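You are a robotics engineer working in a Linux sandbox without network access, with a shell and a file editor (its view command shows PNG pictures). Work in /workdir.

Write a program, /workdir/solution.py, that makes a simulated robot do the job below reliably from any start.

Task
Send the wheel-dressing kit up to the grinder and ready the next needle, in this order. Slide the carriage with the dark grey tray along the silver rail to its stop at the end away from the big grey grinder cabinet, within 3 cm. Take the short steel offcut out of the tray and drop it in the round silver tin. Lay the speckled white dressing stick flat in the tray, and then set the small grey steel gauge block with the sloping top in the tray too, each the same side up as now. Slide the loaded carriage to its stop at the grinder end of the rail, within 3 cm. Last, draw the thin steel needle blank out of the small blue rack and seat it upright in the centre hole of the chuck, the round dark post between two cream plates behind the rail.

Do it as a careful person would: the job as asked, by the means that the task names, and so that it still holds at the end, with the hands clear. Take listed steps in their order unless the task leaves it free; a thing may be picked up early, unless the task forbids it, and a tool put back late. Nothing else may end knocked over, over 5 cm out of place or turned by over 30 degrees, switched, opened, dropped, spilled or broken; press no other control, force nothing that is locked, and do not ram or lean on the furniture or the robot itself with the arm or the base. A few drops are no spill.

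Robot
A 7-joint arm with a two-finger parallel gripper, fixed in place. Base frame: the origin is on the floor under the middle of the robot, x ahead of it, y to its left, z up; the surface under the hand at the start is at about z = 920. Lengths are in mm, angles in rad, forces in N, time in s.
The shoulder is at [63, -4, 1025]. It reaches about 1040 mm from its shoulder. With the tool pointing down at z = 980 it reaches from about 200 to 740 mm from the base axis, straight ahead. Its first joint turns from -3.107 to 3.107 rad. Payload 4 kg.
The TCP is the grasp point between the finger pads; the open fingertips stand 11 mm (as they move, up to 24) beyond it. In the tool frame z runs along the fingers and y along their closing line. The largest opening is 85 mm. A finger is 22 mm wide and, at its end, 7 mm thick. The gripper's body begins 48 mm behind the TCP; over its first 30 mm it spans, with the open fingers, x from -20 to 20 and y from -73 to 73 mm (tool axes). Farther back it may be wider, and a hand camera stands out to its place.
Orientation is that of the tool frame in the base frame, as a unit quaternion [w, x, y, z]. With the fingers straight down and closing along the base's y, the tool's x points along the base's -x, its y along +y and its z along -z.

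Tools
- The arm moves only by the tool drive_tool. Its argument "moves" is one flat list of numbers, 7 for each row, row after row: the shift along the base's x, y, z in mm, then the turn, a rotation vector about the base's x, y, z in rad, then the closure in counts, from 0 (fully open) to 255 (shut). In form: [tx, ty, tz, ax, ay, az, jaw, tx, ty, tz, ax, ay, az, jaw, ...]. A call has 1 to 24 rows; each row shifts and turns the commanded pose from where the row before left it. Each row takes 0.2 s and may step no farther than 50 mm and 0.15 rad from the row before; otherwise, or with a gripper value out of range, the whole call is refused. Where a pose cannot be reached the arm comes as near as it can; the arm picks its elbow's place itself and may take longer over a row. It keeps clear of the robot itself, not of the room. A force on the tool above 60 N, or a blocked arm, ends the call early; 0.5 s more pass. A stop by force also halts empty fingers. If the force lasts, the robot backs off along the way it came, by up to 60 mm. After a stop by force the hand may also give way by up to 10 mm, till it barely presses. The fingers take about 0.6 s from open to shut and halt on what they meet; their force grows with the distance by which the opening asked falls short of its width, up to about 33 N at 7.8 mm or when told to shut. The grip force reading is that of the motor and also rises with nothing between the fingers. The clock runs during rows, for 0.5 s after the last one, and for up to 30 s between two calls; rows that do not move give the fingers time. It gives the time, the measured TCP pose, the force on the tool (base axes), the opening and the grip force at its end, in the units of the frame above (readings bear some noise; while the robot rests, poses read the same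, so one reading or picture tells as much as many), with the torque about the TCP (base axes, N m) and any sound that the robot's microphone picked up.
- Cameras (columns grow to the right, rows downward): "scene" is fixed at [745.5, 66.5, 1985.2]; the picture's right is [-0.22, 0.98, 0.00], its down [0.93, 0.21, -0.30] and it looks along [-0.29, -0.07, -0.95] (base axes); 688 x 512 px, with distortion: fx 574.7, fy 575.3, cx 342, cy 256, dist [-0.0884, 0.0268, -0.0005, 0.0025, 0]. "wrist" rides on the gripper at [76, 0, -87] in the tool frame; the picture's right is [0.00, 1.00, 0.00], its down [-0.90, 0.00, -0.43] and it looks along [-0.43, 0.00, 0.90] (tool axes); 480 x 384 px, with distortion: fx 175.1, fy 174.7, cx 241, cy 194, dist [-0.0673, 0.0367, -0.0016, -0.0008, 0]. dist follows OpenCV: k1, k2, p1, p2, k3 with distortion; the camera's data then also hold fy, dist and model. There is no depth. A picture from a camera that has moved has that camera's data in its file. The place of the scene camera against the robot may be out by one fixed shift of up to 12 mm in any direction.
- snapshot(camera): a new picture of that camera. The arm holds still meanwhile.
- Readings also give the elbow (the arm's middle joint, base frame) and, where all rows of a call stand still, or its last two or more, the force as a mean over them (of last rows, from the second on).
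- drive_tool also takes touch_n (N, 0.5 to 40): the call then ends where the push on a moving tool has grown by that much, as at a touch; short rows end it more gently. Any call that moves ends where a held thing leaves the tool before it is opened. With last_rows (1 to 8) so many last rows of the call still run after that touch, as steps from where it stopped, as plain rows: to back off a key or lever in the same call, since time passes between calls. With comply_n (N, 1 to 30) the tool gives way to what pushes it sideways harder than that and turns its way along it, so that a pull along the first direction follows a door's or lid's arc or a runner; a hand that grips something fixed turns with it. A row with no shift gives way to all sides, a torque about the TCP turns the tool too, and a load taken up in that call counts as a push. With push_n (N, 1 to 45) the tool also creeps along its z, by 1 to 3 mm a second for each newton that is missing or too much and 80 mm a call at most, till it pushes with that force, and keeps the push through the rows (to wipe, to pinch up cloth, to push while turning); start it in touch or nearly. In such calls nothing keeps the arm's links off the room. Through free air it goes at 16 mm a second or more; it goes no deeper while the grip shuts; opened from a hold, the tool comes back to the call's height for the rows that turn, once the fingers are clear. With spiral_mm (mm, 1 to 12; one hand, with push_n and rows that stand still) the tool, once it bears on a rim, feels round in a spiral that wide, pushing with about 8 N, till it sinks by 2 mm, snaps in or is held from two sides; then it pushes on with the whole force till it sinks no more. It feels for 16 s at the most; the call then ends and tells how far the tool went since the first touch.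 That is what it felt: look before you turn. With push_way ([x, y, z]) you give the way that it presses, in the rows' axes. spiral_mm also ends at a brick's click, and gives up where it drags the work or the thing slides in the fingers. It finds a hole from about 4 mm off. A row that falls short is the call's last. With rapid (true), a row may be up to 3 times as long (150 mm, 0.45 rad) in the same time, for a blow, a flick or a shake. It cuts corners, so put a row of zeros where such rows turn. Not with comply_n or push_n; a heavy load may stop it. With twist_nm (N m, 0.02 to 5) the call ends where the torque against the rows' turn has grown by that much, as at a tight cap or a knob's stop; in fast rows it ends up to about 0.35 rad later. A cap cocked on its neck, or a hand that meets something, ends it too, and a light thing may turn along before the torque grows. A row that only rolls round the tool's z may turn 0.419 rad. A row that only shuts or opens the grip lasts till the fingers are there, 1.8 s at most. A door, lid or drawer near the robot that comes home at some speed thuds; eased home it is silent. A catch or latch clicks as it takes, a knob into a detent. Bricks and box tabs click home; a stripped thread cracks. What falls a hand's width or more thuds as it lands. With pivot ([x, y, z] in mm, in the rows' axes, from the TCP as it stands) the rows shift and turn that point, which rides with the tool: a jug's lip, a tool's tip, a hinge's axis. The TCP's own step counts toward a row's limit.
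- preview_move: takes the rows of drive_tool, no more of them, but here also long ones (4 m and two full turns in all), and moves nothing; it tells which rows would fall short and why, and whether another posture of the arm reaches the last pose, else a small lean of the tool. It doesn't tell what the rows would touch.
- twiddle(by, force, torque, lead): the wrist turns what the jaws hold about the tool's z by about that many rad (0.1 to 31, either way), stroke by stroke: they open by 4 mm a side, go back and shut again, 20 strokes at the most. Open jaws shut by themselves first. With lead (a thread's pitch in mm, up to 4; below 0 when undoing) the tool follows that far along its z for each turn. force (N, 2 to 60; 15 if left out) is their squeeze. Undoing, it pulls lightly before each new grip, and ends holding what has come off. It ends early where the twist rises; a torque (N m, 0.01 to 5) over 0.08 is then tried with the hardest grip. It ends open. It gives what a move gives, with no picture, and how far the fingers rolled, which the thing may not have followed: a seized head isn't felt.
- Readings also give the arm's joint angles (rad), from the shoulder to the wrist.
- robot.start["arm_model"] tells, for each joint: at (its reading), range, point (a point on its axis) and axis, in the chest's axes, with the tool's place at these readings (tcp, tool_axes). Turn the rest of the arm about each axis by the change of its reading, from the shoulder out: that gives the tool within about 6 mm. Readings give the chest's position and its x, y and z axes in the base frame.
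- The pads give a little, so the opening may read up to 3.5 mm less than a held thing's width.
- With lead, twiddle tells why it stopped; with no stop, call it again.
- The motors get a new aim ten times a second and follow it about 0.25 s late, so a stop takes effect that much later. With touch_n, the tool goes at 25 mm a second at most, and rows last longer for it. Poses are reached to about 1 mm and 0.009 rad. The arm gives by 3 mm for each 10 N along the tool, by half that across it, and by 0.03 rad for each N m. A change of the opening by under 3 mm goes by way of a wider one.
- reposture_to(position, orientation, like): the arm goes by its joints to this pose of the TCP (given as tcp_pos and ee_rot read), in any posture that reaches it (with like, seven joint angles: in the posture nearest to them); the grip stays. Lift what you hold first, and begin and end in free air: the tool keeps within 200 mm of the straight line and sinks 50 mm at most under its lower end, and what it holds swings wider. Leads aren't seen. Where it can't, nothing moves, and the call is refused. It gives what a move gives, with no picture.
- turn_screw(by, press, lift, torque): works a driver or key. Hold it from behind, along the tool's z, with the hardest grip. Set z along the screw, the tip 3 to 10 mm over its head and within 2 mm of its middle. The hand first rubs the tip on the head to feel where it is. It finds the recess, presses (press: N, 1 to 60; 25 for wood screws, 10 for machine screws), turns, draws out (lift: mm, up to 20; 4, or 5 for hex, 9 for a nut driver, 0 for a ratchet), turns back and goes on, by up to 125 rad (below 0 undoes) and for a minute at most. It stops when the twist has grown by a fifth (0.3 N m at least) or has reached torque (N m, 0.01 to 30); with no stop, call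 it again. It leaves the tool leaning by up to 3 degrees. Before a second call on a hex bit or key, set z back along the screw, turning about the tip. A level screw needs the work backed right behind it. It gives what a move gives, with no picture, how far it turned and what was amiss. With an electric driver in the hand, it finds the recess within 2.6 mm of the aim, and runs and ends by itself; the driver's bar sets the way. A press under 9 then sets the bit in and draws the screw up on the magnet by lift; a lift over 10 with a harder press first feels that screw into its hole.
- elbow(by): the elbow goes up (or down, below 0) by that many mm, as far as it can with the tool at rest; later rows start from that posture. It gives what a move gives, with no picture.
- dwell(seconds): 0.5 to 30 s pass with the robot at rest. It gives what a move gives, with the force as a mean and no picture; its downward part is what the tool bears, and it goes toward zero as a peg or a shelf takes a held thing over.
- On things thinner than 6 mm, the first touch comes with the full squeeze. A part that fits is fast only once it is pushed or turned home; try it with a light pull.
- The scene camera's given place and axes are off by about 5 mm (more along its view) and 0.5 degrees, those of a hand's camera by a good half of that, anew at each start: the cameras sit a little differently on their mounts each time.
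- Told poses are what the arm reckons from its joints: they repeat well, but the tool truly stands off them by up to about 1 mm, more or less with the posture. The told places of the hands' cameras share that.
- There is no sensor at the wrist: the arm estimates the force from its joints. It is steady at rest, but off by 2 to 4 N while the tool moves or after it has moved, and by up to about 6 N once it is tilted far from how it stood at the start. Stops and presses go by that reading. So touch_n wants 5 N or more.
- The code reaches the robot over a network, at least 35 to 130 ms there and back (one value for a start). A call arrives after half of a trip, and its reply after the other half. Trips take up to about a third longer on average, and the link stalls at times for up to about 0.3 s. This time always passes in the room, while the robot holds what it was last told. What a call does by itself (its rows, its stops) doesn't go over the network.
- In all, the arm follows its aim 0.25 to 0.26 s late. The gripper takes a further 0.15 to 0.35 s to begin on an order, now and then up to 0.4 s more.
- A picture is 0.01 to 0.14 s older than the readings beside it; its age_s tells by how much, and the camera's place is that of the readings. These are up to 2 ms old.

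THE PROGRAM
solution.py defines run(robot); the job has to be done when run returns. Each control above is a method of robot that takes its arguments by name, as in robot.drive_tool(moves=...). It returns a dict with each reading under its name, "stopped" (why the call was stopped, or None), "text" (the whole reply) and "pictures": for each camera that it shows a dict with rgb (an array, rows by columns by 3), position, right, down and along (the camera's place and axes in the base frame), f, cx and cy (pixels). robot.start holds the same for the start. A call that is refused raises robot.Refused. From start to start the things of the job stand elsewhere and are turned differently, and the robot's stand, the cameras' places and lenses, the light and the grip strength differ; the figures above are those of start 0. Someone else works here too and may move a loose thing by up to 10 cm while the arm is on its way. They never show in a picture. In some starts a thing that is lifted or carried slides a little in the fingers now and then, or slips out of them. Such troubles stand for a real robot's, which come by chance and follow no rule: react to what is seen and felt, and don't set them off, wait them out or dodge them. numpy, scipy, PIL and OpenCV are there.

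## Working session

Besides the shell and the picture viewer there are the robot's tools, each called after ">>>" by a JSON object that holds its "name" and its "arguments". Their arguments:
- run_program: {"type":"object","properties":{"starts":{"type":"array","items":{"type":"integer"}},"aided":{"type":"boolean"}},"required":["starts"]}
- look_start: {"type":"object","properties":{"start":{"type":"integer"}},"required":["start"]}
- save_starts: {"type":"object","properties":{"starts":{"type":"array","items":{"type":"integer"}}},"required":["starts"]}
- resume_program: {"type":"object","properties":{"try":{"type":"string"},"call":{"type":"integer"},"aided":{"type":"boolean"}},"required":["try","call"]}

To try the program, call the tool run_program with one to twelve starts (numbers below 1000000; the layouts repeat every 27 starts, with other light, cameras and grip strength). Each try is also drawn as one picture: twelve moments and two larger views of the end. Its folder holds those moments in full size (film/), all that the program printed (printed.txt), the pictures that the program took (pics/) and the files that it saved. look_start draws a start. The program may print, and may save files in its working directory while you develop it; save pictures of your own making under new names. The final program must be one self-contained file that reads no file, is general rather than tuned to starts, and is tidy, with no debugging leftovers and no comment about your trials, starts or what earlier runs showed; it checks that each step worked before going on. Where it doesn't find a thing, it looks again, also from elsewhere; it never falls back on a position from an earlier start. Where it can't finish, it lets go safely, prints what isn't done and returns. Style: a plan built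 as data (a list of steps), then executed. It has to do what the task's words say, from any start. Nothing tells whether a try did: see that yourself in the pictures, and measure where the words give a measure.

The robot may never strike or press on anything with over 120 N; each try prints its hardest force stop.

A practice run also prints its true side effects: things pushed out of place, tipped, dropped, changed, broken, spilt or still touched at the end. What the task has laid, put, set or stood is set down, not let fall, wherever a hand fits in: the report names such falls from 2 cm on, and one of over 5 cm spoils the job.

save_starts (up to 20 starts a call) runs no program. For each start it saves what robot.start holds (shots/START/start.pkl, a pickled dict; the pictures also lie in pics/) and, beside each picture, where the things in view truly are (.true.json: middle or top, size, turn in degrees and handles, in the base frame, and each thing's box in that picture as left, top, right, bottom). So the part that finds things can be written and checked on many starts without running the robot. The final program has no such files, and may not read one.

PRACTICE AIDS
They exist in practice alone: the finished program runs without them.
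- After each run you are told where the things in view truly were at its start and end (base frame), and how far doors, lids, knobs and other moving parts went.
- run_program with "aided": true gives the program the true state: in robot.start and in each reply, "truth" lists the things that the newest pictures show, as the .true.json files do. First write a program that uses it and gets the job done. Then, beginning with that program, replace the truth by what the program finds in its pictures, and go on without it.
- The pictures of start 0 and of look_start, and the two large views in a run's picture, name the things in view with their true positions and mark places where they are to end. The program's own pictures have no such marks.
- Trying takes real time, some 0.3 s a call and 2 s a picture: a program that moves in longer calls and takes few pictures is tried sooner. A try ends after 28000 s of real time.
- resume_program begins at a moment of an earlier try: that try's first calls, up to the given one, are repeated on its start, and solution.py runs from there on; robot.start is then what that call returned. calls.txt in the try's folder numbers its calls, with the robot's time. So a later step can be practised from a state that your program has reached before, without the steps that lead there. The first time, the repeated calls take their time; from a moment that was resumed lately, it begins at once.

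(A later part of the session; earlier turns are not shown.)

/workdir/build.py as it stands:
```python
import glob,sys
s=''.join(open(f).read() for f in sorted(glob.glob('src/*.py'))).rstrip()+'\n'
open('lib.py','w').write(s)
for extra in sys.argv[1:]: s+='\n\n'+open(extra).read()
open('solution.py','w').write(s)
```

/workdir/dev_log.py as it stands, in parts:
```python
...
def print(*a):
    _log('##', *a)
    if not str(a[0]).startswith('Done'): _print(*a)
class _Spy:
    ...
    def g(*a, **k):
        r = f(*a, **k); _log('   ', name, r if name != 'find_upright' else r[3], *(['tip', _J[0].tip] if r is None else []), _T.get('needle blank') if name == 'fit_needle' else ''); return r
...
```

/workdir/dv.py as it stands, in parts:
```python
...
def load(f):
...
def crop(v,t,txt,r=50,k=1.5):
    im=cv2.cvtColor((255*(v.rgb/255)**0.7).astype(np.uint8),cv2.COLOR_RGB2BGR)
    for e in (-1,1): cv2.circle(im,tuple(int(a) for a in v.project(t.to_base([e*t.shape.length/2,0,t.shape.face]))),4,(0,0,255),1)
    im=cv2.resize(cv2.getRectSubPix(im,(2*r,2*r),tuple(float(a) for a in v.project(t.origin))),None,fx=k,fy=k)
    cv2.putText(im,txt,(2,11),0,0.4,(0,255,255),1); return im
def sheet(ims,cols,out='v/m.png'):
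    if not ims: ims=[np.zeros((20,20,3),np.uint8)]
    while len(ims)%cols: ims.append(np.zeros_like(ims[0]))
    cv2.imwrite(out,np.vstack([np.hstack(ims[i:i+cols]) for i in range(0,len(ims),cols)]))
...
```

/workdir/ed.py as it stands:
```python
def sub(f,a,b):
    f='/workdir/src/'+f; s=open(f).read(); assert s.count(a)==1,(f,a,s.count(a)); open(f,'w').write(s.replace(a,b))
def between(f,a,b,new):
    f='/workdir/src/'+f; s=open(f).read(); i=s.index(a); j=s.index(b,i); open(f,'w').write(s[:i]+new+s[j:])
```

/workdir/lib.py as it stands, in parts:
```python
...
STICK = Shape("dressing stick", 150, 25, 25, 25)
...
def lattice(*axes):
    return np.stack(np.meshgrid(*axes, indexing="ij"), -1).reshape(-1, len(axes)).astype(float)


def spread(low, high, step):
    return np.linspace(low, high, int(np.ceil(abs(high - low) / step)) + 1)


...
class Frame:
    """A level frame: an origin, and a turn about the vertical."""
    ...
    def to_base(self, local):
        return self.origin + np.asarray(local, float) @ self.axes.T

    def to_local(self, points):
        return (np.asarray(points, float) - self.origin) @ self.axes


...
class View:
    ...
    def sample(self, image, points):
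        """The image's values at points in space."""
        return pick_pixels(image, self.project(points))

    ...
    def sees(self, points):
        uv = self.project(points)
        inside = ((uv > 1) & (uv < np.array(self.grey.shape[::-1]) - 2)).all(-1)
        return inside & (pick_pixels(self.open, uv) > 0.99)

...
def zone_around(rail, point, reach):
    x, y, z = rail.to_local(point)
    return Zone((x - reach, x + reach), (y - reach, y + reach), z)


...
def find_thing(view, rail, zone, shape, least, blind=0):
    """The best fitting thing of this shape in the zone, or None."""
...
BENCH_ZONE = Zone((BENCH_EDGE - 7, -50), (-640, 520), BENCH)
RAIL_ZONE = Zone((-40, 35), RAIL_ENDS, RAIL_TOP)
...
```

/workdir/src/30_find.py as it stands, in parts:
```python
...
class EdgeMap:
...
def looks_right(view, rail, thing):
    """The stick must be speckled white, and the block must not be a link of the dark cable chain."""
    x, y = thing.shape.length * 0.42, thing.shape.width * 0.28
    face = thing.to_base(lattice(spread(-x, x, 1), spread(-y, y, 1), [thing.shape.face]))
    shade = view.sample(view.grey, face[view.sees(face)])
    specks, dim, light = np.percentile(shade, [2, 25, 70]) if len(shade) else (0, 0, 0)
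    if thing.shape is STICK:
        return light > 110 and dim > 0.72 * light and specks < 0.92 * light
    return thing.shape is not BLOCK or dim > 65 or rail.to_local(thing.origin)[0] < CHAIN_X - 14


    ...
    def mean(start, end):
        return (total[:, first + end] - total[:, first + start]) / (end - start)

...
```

>>> {"name": "run_program", "arguments": {"starts": [1004,1006,74,71], "aided": true}}

```text
start 1004: the program ran to its end; ended at 365 s after 193 calls; force stops 0; side effects: none; picture: runs/030_start1004/film.png
truly, at the start (base frame, mm): shuttle carriage middle [583.0, -100.0, 978.0], slid to 250.0 (shut 0.0, open 600.0); steel offcut middle [580.0, -120.0, 986.0], turned 0.0 degrees; scrap tin middle [400.0, -89.0, 945.0], turned -78.0 degrees; white dressing stick middle [496.0, 375.0, 932.0], turned 99.0 degrees; shuttle tray top [581.0, -100.0, 984.0], turned -90.0 degrees; angle gauge block middle [363.0, 308.0, 932.0], turned -178.0 degrees; needle blank middle [406.0, 98.0, 986.0], turned -90.0 degrees; index chuck bore top [685.0, 167.0, 1000.0], turned -90.0 degrees; speed switch middle [165.0, -373.0, 1100.0], turned to 0.0 degrees (shut 0.0, open 90.0); mode switch middle [165.0, -373.0, 1000.0], turned to 0.0 degrees (shut 0.0, open 90.0); blue needle rack middle [440.0, 100.0, 942.0], turned 0.0 degrees; needle pallet middle [710.0, -21.0, 1176.0], turned -91.0 degrees; needle pallet middle [711.0, -22.0, 1196.0], turned -90.0 degrees; needle pallet middle [711.0, -23.0, 1155.0], turned -90.0 degrees; needle pallet middle [710.0, -22.0, 1135.0], turned -90.0 degrees; needle pallet middle [711.0, -21.0, 1114.0], turned -91.0 degrees
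truly, at the end (base frame, mm): shuttle carriage middle [583.0, 250.0, 978.0], slid to 600.0 (shut 0.0, open 600.0); steel offcut middle [337.0, -27.0, 927.0], turned -1.0 degrees; scrap tin middle [333.0, -28.0, 945.0], turned -80.0 degrees; white dressing stick middle [561.0, 273.0, 996.0], turned -90.0 degrees; shuttle tray top [581.0, 250.0, 984.0], turned -90.0 degrees; angle gauge block middle [363.0, 308.0, 932.0], turned -178.0 degrees; needle blank middle [406.0, 98.0, 986.0], turned -90.0 degrees; index chuck bore top [685.0, 167.0, 1000.0], turned -90.0 degrees; white index wheel middle [654.0, 368.0, 975.0], turned to 0.0 degrees (shut 0.0, open 240.0); index chuck middle [685.0, 167.0, 1006.0], turned to 0.0 degrees (shut 0.0, open 240.0); blue needle rack middle [440.0, 100.0, 942.0], turned 0.0 degrees; banded card pack middle [402.0, 645.0, 957.0], turned -90.0 degrees; needle pallet middle [711.0, -21.0, 1114.0], turned -91.0 degrees; needle pallet middle [710.0, -23.0, 1094.0], turned -90.0 degrees; needle pallet middle [710.0, -22.0, 1135.0], turned -90.0 degrees; needle pallet middle [711.0, -22.0, 1073.0], turned -90.0 degrees
truly, parts that move: shuttle carriage slides from 0 (shut) to 600 (open) mm: 250 at the start, 244.2 to 600 on the way, 600 at the end; speed switch turns from 0 (shut) to 90 (open) degrees: 0 at the start, 0 to 0 on the way, 0 at the end; mode switch turns from 0 (shut) to 90 (open) degrees: 0 at the start, 0 to 0 on the way, 0 at the end; start button slides from 0 (shut) to 4 (open) mm: -0 at the start, -0 to -0 on the way, -0 at the end; index chuck turns from 0 (shut) to 240 (open) degrees: 0 at the start, 0 to 0 on the way, 0 at the end; white index wheel turns from 0 (shut) to 240 (open) degrees: 0 at the start, 0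 to 0 on the way, 0 at the end; coolant switch turns from 0 (shut) to 90 (open) degrees: 0 at the start, 0 to 0 on the way, 0 at the end
DROP [ 516.3  166.7 1016.2]
drop the offcut in the tin: the offcut slipped out of the fingers
drop the offcut in the tin: the hand does not fit around the offcut
NEEDLE
drop the offcut in the tin: the hand does not fit around the offcut

start 1006: the program ran to its end; ended at 1267 s after 466 calls; force stops 0; side effects: none; picture: runs/030_start1006/film.png
truly, at the start (base frame, mm): shuttle carriage middle [533.0, -100.0, 978.0], slid to 250.0 (shut 0.0, open 600.0); steel offcut middle [530.0, -120.0, 986.0], turned 0.0 degrees; scrap tin middle [395.0, 33.0, 945.0], turned -84.0 degrees; white dressing stick middle [379.0, 335.0, 932.0], turned 39.0 degrees; shuttle tray top [531.0, -100.0, 984.0], turned -90.0 degrees; angle gauge block middle [283.0, 193.0, 932.0], turned 167.0 degrees; needle blank middle [316.0, 124.0, 986.0], turned -90.0 degrees; index chuck bore top [635.0, 167.0, 1000.0], turned -90.0 degrees; blue needle rack middle [350.0, 126.0, 942.0], turned 0.0 degrees; needle pallet middle [660.0, -21.0, 1176.0], turned -91.0 degrees; needle pallet middle [661.0, -22.0, 1196.0], turned -90.0 degrees; needle pallet middle [661.0, -23.0, 1155.0], turned -90.0 degrees; needle pallet middle [660.0, -22.0, 1135.0], turned -90.0 degrees; needle pallet middle [661.0, -21.0, 1114.0], turned -91.0 degrees; needle pallet middle [660.0, -23.0, 1094.0], turned -90.0 degrees; needle pallet middle [661.0, -22.0, 1073.0], turned -90.0 degrees
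truly, at the end (base frame, mm): shuttle carriage middle [533.0, 250.0, 978.0], slid to 600.0 (shut 0.0, open 600.0); steel offcut middle [400.0, 34.0, 927.0], turned -17.0 degrees; scrap tin middle [395.0, 33.0, 945.0], turned -84.0 degrees; white dressing stick middle [379.0, 335.0, 932.0], turned 39.0 degrees; shuttle tray top [531.0, 250.0, 984.0], turned -90.0 degrees; angle gauge block middle [283.0, 193.0, 932.0], turned 167.0 degrees; needle blank middle [316.0, 124.0, 986.0], turned -90.0 degrees; index chuck bore top [635.0, 167.0, 1000.0], turned -90.0 degrees; blue needle rack middle [350.0, 126.0, 942.0], turned 0.0 degrees; index chuck middle [635.0, 167.0, 1006.0], turned to 0.0 degrees (shut 0.0, open 240.0); needle pallet middle [660.0, -21.0, 1176.0], turned -91.0 degrees; needle pallet middle [660.0, -22.0, 1135.0], turned -90.0 degrees; needle pallet middle [661.0, -23.0, 1155.0], turned -90.0 degrees; needle pallet middle [661.0, -22.0, 1196.0], turned -90.0 degrees; needle pallet middle [661.0, -21.0, 1114.0], turned -91.0 degrees; white index wheel middle [604.0, 368.0, 975.0], turned to 0.0 degrees (shut 0.0, open 240.0)
truly, parts that move: shuttle carriage slides from 0 (shut) to 600 (open) mm: 250 at the start, 250 to 600 on the way, 600 at the end; index chuck turns from 0 (shut) to 240 (open) degrees: 0 at the start, 0 to 0 on the way, 0 at the end; white index wheel turns from 0 (shut) to 240 (open) degrees: 0 at the start, 0 to 0 on the way, 0 at the end; speed switch turns from 0 (shut) to 90 (open) degrees: 0 at the start, 0 to 0 on the way, 0 at the end; mode switch turns from 0 (shut) to 90 (open) degrees: 0 at the start, 0 to 0 on the way, 0 at the end
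DROP [ 462.9  164.3 1015.3]
drop the offcut in the tin: the offcut slipped out of the fingers
lay the dressing stick in the tray: the dressing stick is nowhere to be seen
NEEDLE
lay the dressing stick in the tray: the dressing stick is nowhere to be seen
lay the dressing stick in the tray: the dressing stick is nowhere to be seen
lay the dressing stick in the tray: the dressing stick is nowhere to be seen
lay the dressing stick in the tray: the dressing stick is nowhere to be seen
lay the dressing stick in the tray: the dressing stick is nowhere to be seen
lay the dressing stick in the tray: the dressing stick is nowhere to be seen
lay the dressing stick in the tray: the dressing stick is nowhere to be seen
lay the dressing stick in the tray: the dressing stick is nowhere to be seen
lay the dressing stick in the tray: the dressing stick is nowhere to be seen
Not done: lay the dressing stick in the tray

start 74: the program ran to its end; ended at 442 s after 296 calls; force stops 0; side effects: none; picture: runs/030_start74/film.png
truly, at the start (base frame, mm): shuttle carriage middle [583.0, -50.0, 978.0], slid to 250.0 (shut 0.0, open 600.0); steel offcut middle [580.0, -70.0, 986.0], turned 0.0 degrees; scrap tin middle [487.0, 39.0, 945.0], turned -65.0 degrees; white dressing stick middle [443.0, 329.0, 932.0], turned -22.0 degrees; shuttle tray top [581.0, -50.0, 984.0], turned -90.0 degrees; angle gauge block middle [390.0, 506.0, 932.0], turned -180.0 degrees; needle blank middle [420.0, 148.0, 986.0], turned -90.0 degrees; index chuck bore top [685.0, 217.0, 1000.0], turned -90.0 degrees; blue needle rack middle [454.0, 150.0, 942.0], turned 0.0 degrees; needle pallet middle [710.0, 29.0, 1176.0], turned -91.0 degrees; needle pallet middle [711.0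, 28.0, 1196.0], turned -90.0 degrees; needle pallet middle [711.0, 27.0, 1155.0], turned -90.0 degrees; needle pallet middle [710.0, 28.0, 1135.0], turned -90.0 degrees; needle pallet middle [711.0, 29.0, 1114.0], turned -91.0 degrees; needle pallet middle [710.0, 27.0, 1094.0], turned -90.0 degrees; needle pallet middle [711.0, 28.0, 1073.0], turned -90.0 degrees
truly, at the end (base frame, mm): shuttle carriage middle [583.0, -56.0, 978.0], slid to 244.5 (shut 0.0, open 600.0); steel offcut middle [522.0, 282.0, 923.0], turned -7.0 degrees; scrap tin middle [487.0, 39.0, 945.0], turned -65.0 degrees; white dressing stick middle [443.0, 329.0, 932.0], turned -22.0 degrees; shuttle tray top [581.0, -56.0, 984.0], turned -90.0 degrees; angle gauge block middle [390.0, 506.0, 932.0], turned -180.0 degrees; needle blank middle [420.0, 148.0, 986.0], turned -90.0 degrees; index chuck bore top [685.0, 217.0, 1000.0], turned -90.0 degrees; blue needle rack middle [454.0, 150.0, 942.0], turned 0.0 degrees; index chuck middle [685.0, 217.0, 1006.0], turned to 0.0 degrees (shut 0.0, open 240.0); needle pallet middle [710.0, 29.0, 1176.0], turned -91.0 degrees; needle pallet middle [710.0, 28.0, 1135.0], turned -90.0 degrees; needle pallet middle [711.0, 27.0, 1155.0], turned -90.0 degrees; needle pallet middle [711.0, 28.0, 1196.0], turned -90.0 degrees; needle pallet middle [711.0, 29.0, 1114.0], turned -91.0 degrees; needle pallet middle [710.0, 27.0, 1094.0], turned -90.0 degrees
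truly, parts that move: shuttle carriage slides from 0 (shut) to 600 (open) mm: 250 at the start, 244.5 to 600 on the way, 244.5 at the end; index chuck turns from 0 (shut) to 240 (open) degrees: 0 at the start, 0 to 0 on the way, 0 at the end; white index wheel turns from 0 (shut) to 240 (open) degrees: 0 at the start, 0 to 0 on the way, 0 at the end
DROP [ 514.   209.6 1015.8]
drop the offcut in the tin: the offcut slipped out of the fingers
drop the offcut in the tin: the hand does not fit around the offcut
NEEDLE
drop the offcut in the tin: the hand does not fit around the offcut
drop the offcut in the tin: the hand does not fit around the offcut
drop the offcut in the tin: the hand does not fit around the offcut
drop the offcut in the tin: the hand does not fit around the offcut
drop the offcut in the tin: the hand does not fit around the offcut
drop the offcut in the tin: the hand does not fit around the offcut
drop the offcut in the tin: the hand does not fit around the offcut
drop the offcut in the tin: the hand does not fit around the offcut
Not done: drop the offcut in the tin; lay the dressing stick in the tray

start 71: the program ran to its end; ended at 370 s after 192 calls; force stops 0; side effects: none; picture: runs/030_start71/film.png
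truly, at the start (base frame, mm): shuttle carriage middle [583.0, -100.0, 978.0], slid to 250.0 (shut 0.0, open 600.0); steel offcut middle [580.0, -120.0, 986.0], turned 0.0 degrees; scrap tin middle [478.0, -133.0, 945.0], turned 24.0 degrees; white dressing stick middle [446.0, 448.0, 932.0], turned -77.0 degrees; shuttle tray top [581.0, -100.0, 984.0], turned -90.0 degrees; angle gauge block middle [459.0, 591.0, 932.0], turned 3.0 degrees; needle blank middle [406.0, 98.0, 986.0], turned -90.0 degrees; index chuck bore top [685.0, 167.0, 1000.0], turned -90.0 degrees; blue needle rack middle [440.0, 100.0, 942.0], turned 0.0 degrees; index chuck middle [685.0, 167.0, 1006.0], turned to 0.0 degrees (shut 0.0, open 240.0); needle pallet middle [710.0, -21.0, 1176.0], turned -91.0 degrees; needle pallet middle [711.0, -22.0, 1196.0], turned -90.0 degrees; needle pallet middle [711.0, -23.0, 1155.0], turned -90.0 degrees; needle pallet middle [710.0, -22.0, 1135.0], turned -90.0 degrees; white index wheel middle [654.0, 368.0, 975.0], turned to 0.0 degrees (shut 0.0, open 240.0); needle pallet middle [711.0, -21.0, 1114.0], turned -91.0 degrees
truly, at the end (base frame, mm): shuttle carriage middle [583.0, 250.0, 978.0], slid to 600.0 (shut 0.0, open 600.0); steel offcut middle [483.0, -135.0, 927.0], turned -1.0 degrees; scrap tin middle [478.0, -133.0, 945.0], turned 24.0 degrees; white dressing stick middle [562.0, 274.0, 996.0], turned -90.0 degrees; shuttle tray top [581.0, 250.0, 984.0], turned -90.0 degrees; angle gauge block middle [459.0, 591.0, 932.0], turned 3.0 degrees; needle blank middle [406.0, 98.0, 986.0], turned -90.0 degrees; index chuck bore top [685.0, 167.0, 1000.0], turned -90.0 degrees; index chuck middle [685.0, 167.0, 1006.0], turned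 to 0.0 degrees (shut 0.0, open 240.0); blue needle rack middle [440.0, 100.0, 942.0], turned 0.0 degrees; white index wheel middle [654.0, 368.0, 975.0], turned to 0.0 degrees (shut 0.0, open 240.0); needle pallet middle [711.0, -21.0, 1114.0], turned -91.0 degrees; needle pallet middle [710.0, -23.0, 1094.0], turned -90.0 degrees; needle pallet middle [710.0, -22.0, 1135.0], turned -90.0 degrees; needle pallet middle [711.0, -22.0, 1073.0], turned -90.0 degrees; needle pallet middle [710.0, -21.0, 1053.0], turned -91.0 degrees
truly, parts that move: shuttle carriage slides from 0 (shut) to 600 (open) mm: 250 at the start, 243.8 to 600 on the way, 600 at the end; index chuck turns from 0 (shut) to 240 (open) degrees: 0 at the start, 0 to 0 on the way, 0 at the end; white index wheel turns from 0 (shut) to 240 (open) degrees: 0 at the start, 0 to 0 on the way, 0 at the end; speed switch turns from 0 (shut) to 90 (open) degrees: 0 at the start, 0 to 0 on the way, 0 at the end; mode switch turns from 0 (shut) to 90 (open) degrees: 0 at the start, 0 to 0 on the way, 0 at the end; start button slides from 0 (shut) to 4 (open) mm: -0 at the start, -0 to -0 on the way, -0 at the end; coolant switch turns from 0 (shut) to 90 (open) degrees: 0 at the start, 0 to 0 on the way, 0 at the end
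DROP [ 516.1  153.2 1016.9]
drop the offcut in the tin: the offcut slipped out of the fingers
drop the offcut in the tin: the hand does not fit around the offcut
NEEDLE
drop the offcut in the tin: the hand does not fit around the offcut
```

```bash
cd /workdir && cat > t23.py <<'E'
import glob,sys
from dv import *
import lib
ims=[]
for f in sorted(glob.glob('runs/030_start1006/v*.pkl'))[:75]:
    d=load(f); v=d['view']; t=np.array([379,335,920.])
    if d['cam']!='wrist' or np.linalg.norm((v.pos-t)[:2])>170: continue
    rail=d['rail'] or Frame([535,167,0],0)
    lr=lib.looks_right; lib.looks_right=lambda *a:True
    th=lib.find_thing(v,rail,zone_around(rail,t,20),STICK,0); lib.looks_right=lr
    if th is None: continue
    face=th.to_base(lattice(spread(-63,63,1),spread(-7,7,1),[25])); sh=v.sample(v.grey,face[v.sees(face)])
    print(f[-8:],round(float(th.score),2),np.percentile(sh,[2,25,70]),lr(v,rail,th)); ims.append(crop(v,th,f[-7:-4],80,2))
sheet(ims[:10],5)
E
python3 t23.py
```

```text
v034.pkl 0.1 [32.94 58.75 79.25] False
v071.pkl 0.38 [101.85 254.29 254.94] True
v080.pkl 0.79 [253.82 254.57 254.99] False
v101.pkl 0.82 [252.45 254.53 255.  ] False
v103.pkl 0.82 [253.88 254.57 255.  ] False
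v105.pkl 0.82 [254.01 254.69 255.  ] False
v107.pkl 0.81 [253.66 254.62 255.  ] False
v110.pkl 0.8 [253.98 254.62 255.  ] False
v112.pkl 0.82 [251.23 254.54 255.  ] False
v114.pkl 0.82 [253.85 254.59 254.99] False
v116.pkl 0.8 [253.97 254.64 255.  ] False
v118.pkl 0.82 [253.88 254.57 254.98] False
v120.pkl 0.82 [253.81 254.65 255.  ] False
v132.pkl 0.83 [253.78 254.59 255.  ] False
v136.pkl 0.13 [ 32.06  63.15 254.53] False
v153.pkl 0.8 [253.87 254.61 254.99] False
v155.pkl 0.79 [253.93 254.62 255.  ] False
v157.pkl 0.81 [253.94 254.61 255.  ] False
v159.pkl 0.8 [253.91 254.63 255.  ] False
v161.pkl 0.82 [253.93 254.6  255.  ] False
v163.pkl 0.82 [253.79 254.63 255.  ] False
v175.pkl 0.83 [253.88 254.66 255.  ] False
v177.pkl 0.18 [ 30.72  60.25 110.57] False
```

View /workdir/v/m.png

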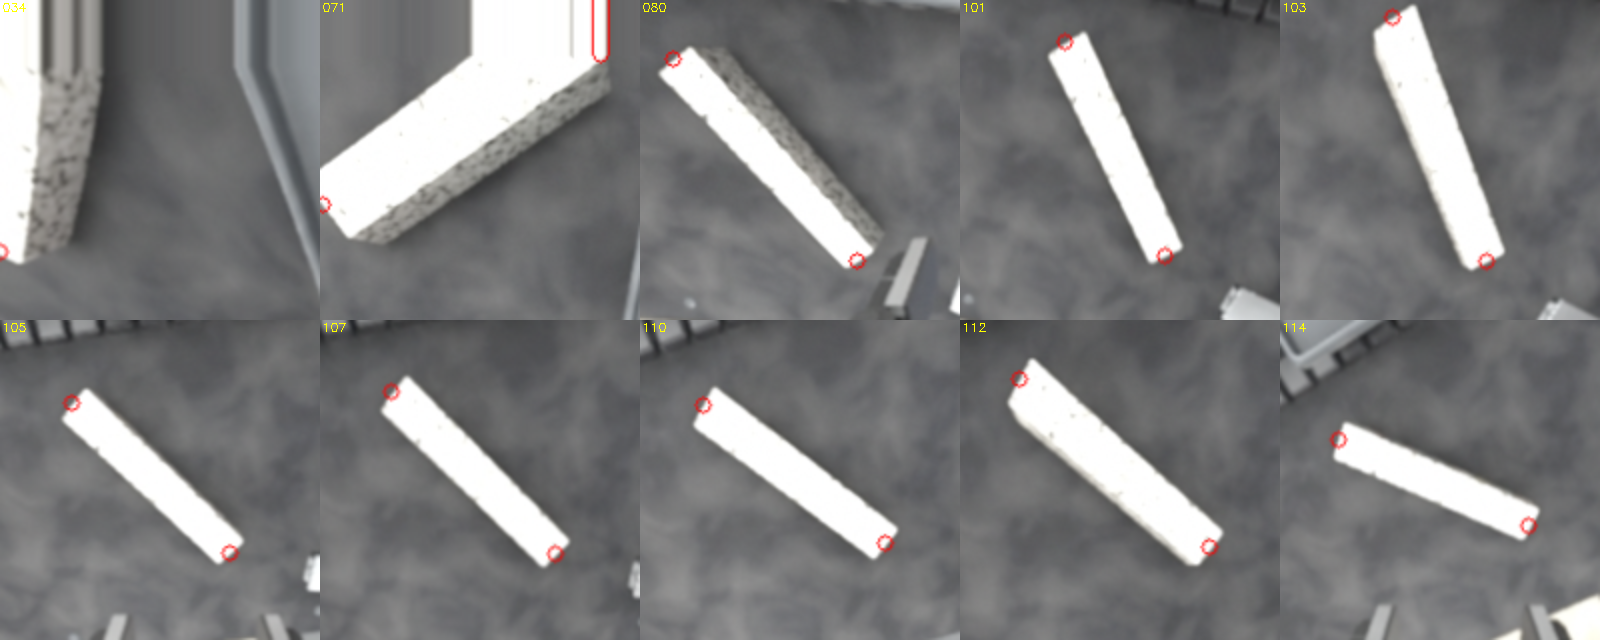

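```bash
cd /workdir && cat > t24.py <<'E'
import glob,sys,random
from dv import *
import lib
fs=sorted(glob.glob('runs/0*/v*.pkl')); random.seed(int(sys.argv[1])); random.shuffle(fs)
lr=lib.looks_right; lib.looks_right=lambda *a:True
import time; t0=time.time(); n=0
for f in fs:
    if time.time()-t0>420: break
    d=load(f); v=d['view']; rail=d['rail']
    if rail is None or 'white dressing stick' not in d['T']: continue
    t=np.array(d['T']['white dressing stick']['centre']); n+=1
    for z in (BENCH_ZONE,RAIL_ZONE):
        th=lib.find_thing(v,rail,z,STICK,0.45)
        if th is None: continue
        face=th.to_base(lattice(spread(-63,63,1),spread(-7,7,1),[25])); sh=v.sample(v.grey,face[v.sees(face)]); a,b,c=np.percentile(sh,[2,25,70])
        if c>110 and b>.72*c and (a>.92*c or np.linalg.norm((th.origin-t)[:2])>15): print('TRUE' if np.linalg.norm((th.origin-t)[:2])<15 else 'false',f[5:],d['cam'],round(float(th.score),2),rail.to_local(th.origin).round(),round(a),round(b),round(c),bool(d.get('held')))
print(n)
E
python3 t24.py 1 > o1.txt & python3 t24.py 2 > o2.txt; wait; cat o1.txt o2.txt | sort -u | head -50
```

```text
212
217
TRUE 029_start1006/v101.pkl wrist 0.81 [-156.  167.  920.] 253 255 255 False
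TRUE 029_start1006/v176.pkl wrist 0.78 [-158.  169.  920.] 245 254 255 False
TRUE 029_start1006/v283.pkl wrist 0.74 [-157.  171.  920.] 241 254 255 False
TRUE 029_start1006/v298.pkl wrist 0.82 [-157.  168.  920.] 253 255 255 False
TRUE 029_start1006/v318.pkl wrist 0.79 [-158.  169.  920.] 252 255 255 False
TRUE 030_start1006/v112.pkl wrist 0.82 [-155.  167.  920.] 250 255 255 False
TRUE 030_start1006/v116.pkl wrist 0.8 [-155.  167.  920.] 254 255 255 False
TRUE 030_start1006/v192.pkl wrist 0.8 [-158.  168.  920.] 254 255 255 False
TRUE 030_start1006/v227.pkl wrist 0.82 [-158.  168.  920.] 254 255 255 False
TRUE 030_start1006/v260.pkl wrist 0.81 [-158.  167.  920.] 254 255 255 False
TRUE 030_start1006/v315.pkl wrist 0.83 [-158.  168.  920.] 251 255 255 False
TRUE 030_start1006/v340.pkl wrist 0.81 [-157.  168.  920.] 254 255 255 False
TRUE 030_start1006/v356.pkl wrist 0.79 [-157.  170.  920.] 254 255 255 False
TRUE 030_start1006/v375.pkl wrist 0.81 [-157.  168.  920.] 254 255 255 False
TRUE 030_start1006/v426.pkl wrist 0.79 [-157.  170.  920.] 254 255 255 False
false 012_start0/v118.pkl wrist 0.45 [-19. 116. 962.] 68 164 222 False
false 013_start4/v006.pkl wrist 0.51 [-162.  184.  920.] 15 92 122 False
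false 013_start7/v081.pkl wrist 0.58 [-24. 126. 962.] 148 204 236 False
false 015_start11/v086.pkl wrist 0.51 [-34. 158. 962.] 20 163 205 False
false 015_start12/v079.pkl wrist 0.48 [-33. 128. 962.] 168 248 255 False
false 015_start13/v080.pkl wrist 0.47 [-35. 125. 962.] 130 168 192 False
false 015_start7/v091.pkl wrist 0.55 [-36. 127. 962.] 172 238 253 False
false 016_start22/v157.pkl wrist 0.46 [-210. -170.  920.] 40 90 121 False
false 020_start45/v214.pkl wrist 0.46 [-195.  477.  920.] 59 162 194 False
false 021_start50/v168.pkl wrist 0.45 [-220.  488.  920.] 60 206 255 False
false 021_start52/v139.pkl wrist 0.45 [-84. 190. 920.] 182 239 253 True
false 021_start52/v139.pkl wrist 0.57 [-36. 134. 962.] 181 235 253 True
false 029_start74/v086.pkl wrist 0.48 [-121.  105.  920.] 18 193 234 False
false 029_start74/v203.pkl wrist 0.5 [-118.  -50.  920.] 29 143 155 False
```

```bash
cd /workdir && python3 - <<'E'
from ed import *
sub('30_find.py','''    """The stick must be speckled white, and the block must not be a link of the dark cable chain."""''','''    """The stick must be white, and speckled if in doubt; the block must not be a link of the dark cable chain."""''')
sub('30_find.py','''and specks < 0.92 * light
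''','''and (specks < 0.92 * light or light > 245 or thing.score > 0.65)
''')
E
cat > t25.py <<'E'
import glob,cv2,numpy as np,sys
rows=[]
fs=glob.glob('shots/*/pics/*wrist.png')+glob.glob('runs/025_*/pics/000_wrist.png')
for f in fs:
    im=cv2.imread(f).astype(np.float32); g=im.mean(2); sc=cv2.imread(f.replace('wrist','scene')).astype(np.float32)
    hp=g-cv2.GaussianBlur(g,(0,0),1.0); dark=(cv2.GaussianBlur(g,(0,0),3)<90)
    gx=np.hypot(*np.gradient(g)); gb=np.hypot(*np.gradient(cv2.GaussianBlur(g,(0,0),1.5))); m=gb>np.percentile(gb,99)
    mid=im[(g>30)&(g<110)].mean(0)
    rows.append((f.split('/')[1][-4:],np.median(g),g.mean(),(g>250).mean()*100,np.median(abs(hp[dark])),gx[m].mean()/gb[m].mean(),mid[2]/mid[0],sc.mean(),(sc.mean(2)>250).mean()*100))
for k,n in enumerate('median mean sat noise sharp r/b scene scsat'.split(),1):
    s=sorted(rows,key=lambda r:r[k]); print(n,[(r[0],round(float(r[k]),2)) for r in s[:4]],'..',round(float(s[len(s)//2][k]),2),'..',[(r[0],round(float(r[k]),2)) for r in s[-6:]])
print([r for r in rows if r[0]=='1006'])
E
python3 t25.py
```

```text
median [('13', 40.0), ('37', 40.33), ('64', 41.33), ('1003', 42.67)] .. 53.67 .. [('104', 77.33), ('102', 78.0), ('75', 80.67), ('1006', 81.33), ('14', 82.33), ('27', 88.33)]
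mean [('1003', 63.33), ('64', 63.76), ('37', 64.84), ('106', 65.46)] .. 80.02 .. [('89', 103.85), ('108', 106.53), ('98', 108.19), ('1006', 108.96), ('114', 108.98), ('14', 113.7)]
sat [('83', 0.0), ('64', 0.0), ('69', 0.0), ('54', 0.0)] .. 0.47 .. [('12', 3.47), ('66', 3.62), ('0', 3.75), ('114', 4.31), ('14', 4.76), ('1006', 6.71)]
noise [('44', 0.47), ('47', 0.48), ('94', 0.48), ('36', 0.49)] .. 0.77 .. [('38', 1.36), ('14', 1.38), ('76', 1.39), ('40', 1.41), ('63', 1.42), ('97', 1.46)]
sharp [('35', 1.41), ('72', 1.43), ('1001', 1.44), ('19', 1.45)] .. 1.68 .. [('118', 1.88), ('79', 1.89), ('14', 1.92), ('75', 1.95), ('73', 1.96), ('12', 2.0)]
r/b [('80', 0.85), ('52', 0.87), ('62', 0.87), ('1009', 0.88)] .. 0.98 .. [('35', 1.08), ('66', 1.08), ('76', 1.11), ('65', 1.11), ('59', 1.16), ('79', 1.18)]
scene [('72', 76.54), ('1006', 77.02), ('20', 78.17), ('34', 81.09)] .. 99.59 .. [('114', 113.73), ('30', 114.4), ('118', 114.94), ('1001', 116.04), ('68', 117.05), ('1', 118.79)]
scsat [('54', 0.0), ('23', 0.0), ('17', 0.0), ('14', 0.0)] .. 1.82 .. [('30', 5.46), ('92', 5.99), ('118', 6.14), ('1', 6.34), ('1001', 6.43), ('68', 6.88)]
[('1006', np.float32(81.333336), np.float32(108.956215), np.float64(6.714409722222222), np.float32(0.5467911), np.float32(1.7968596), np.float32(0.9893472), np.float32(77.01812), np.float64(0.0))]
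```

```bash
cd /workdir && python3 build.py dev_log.py; awk 'length>120' lib.py
```

```text
(no output)
```

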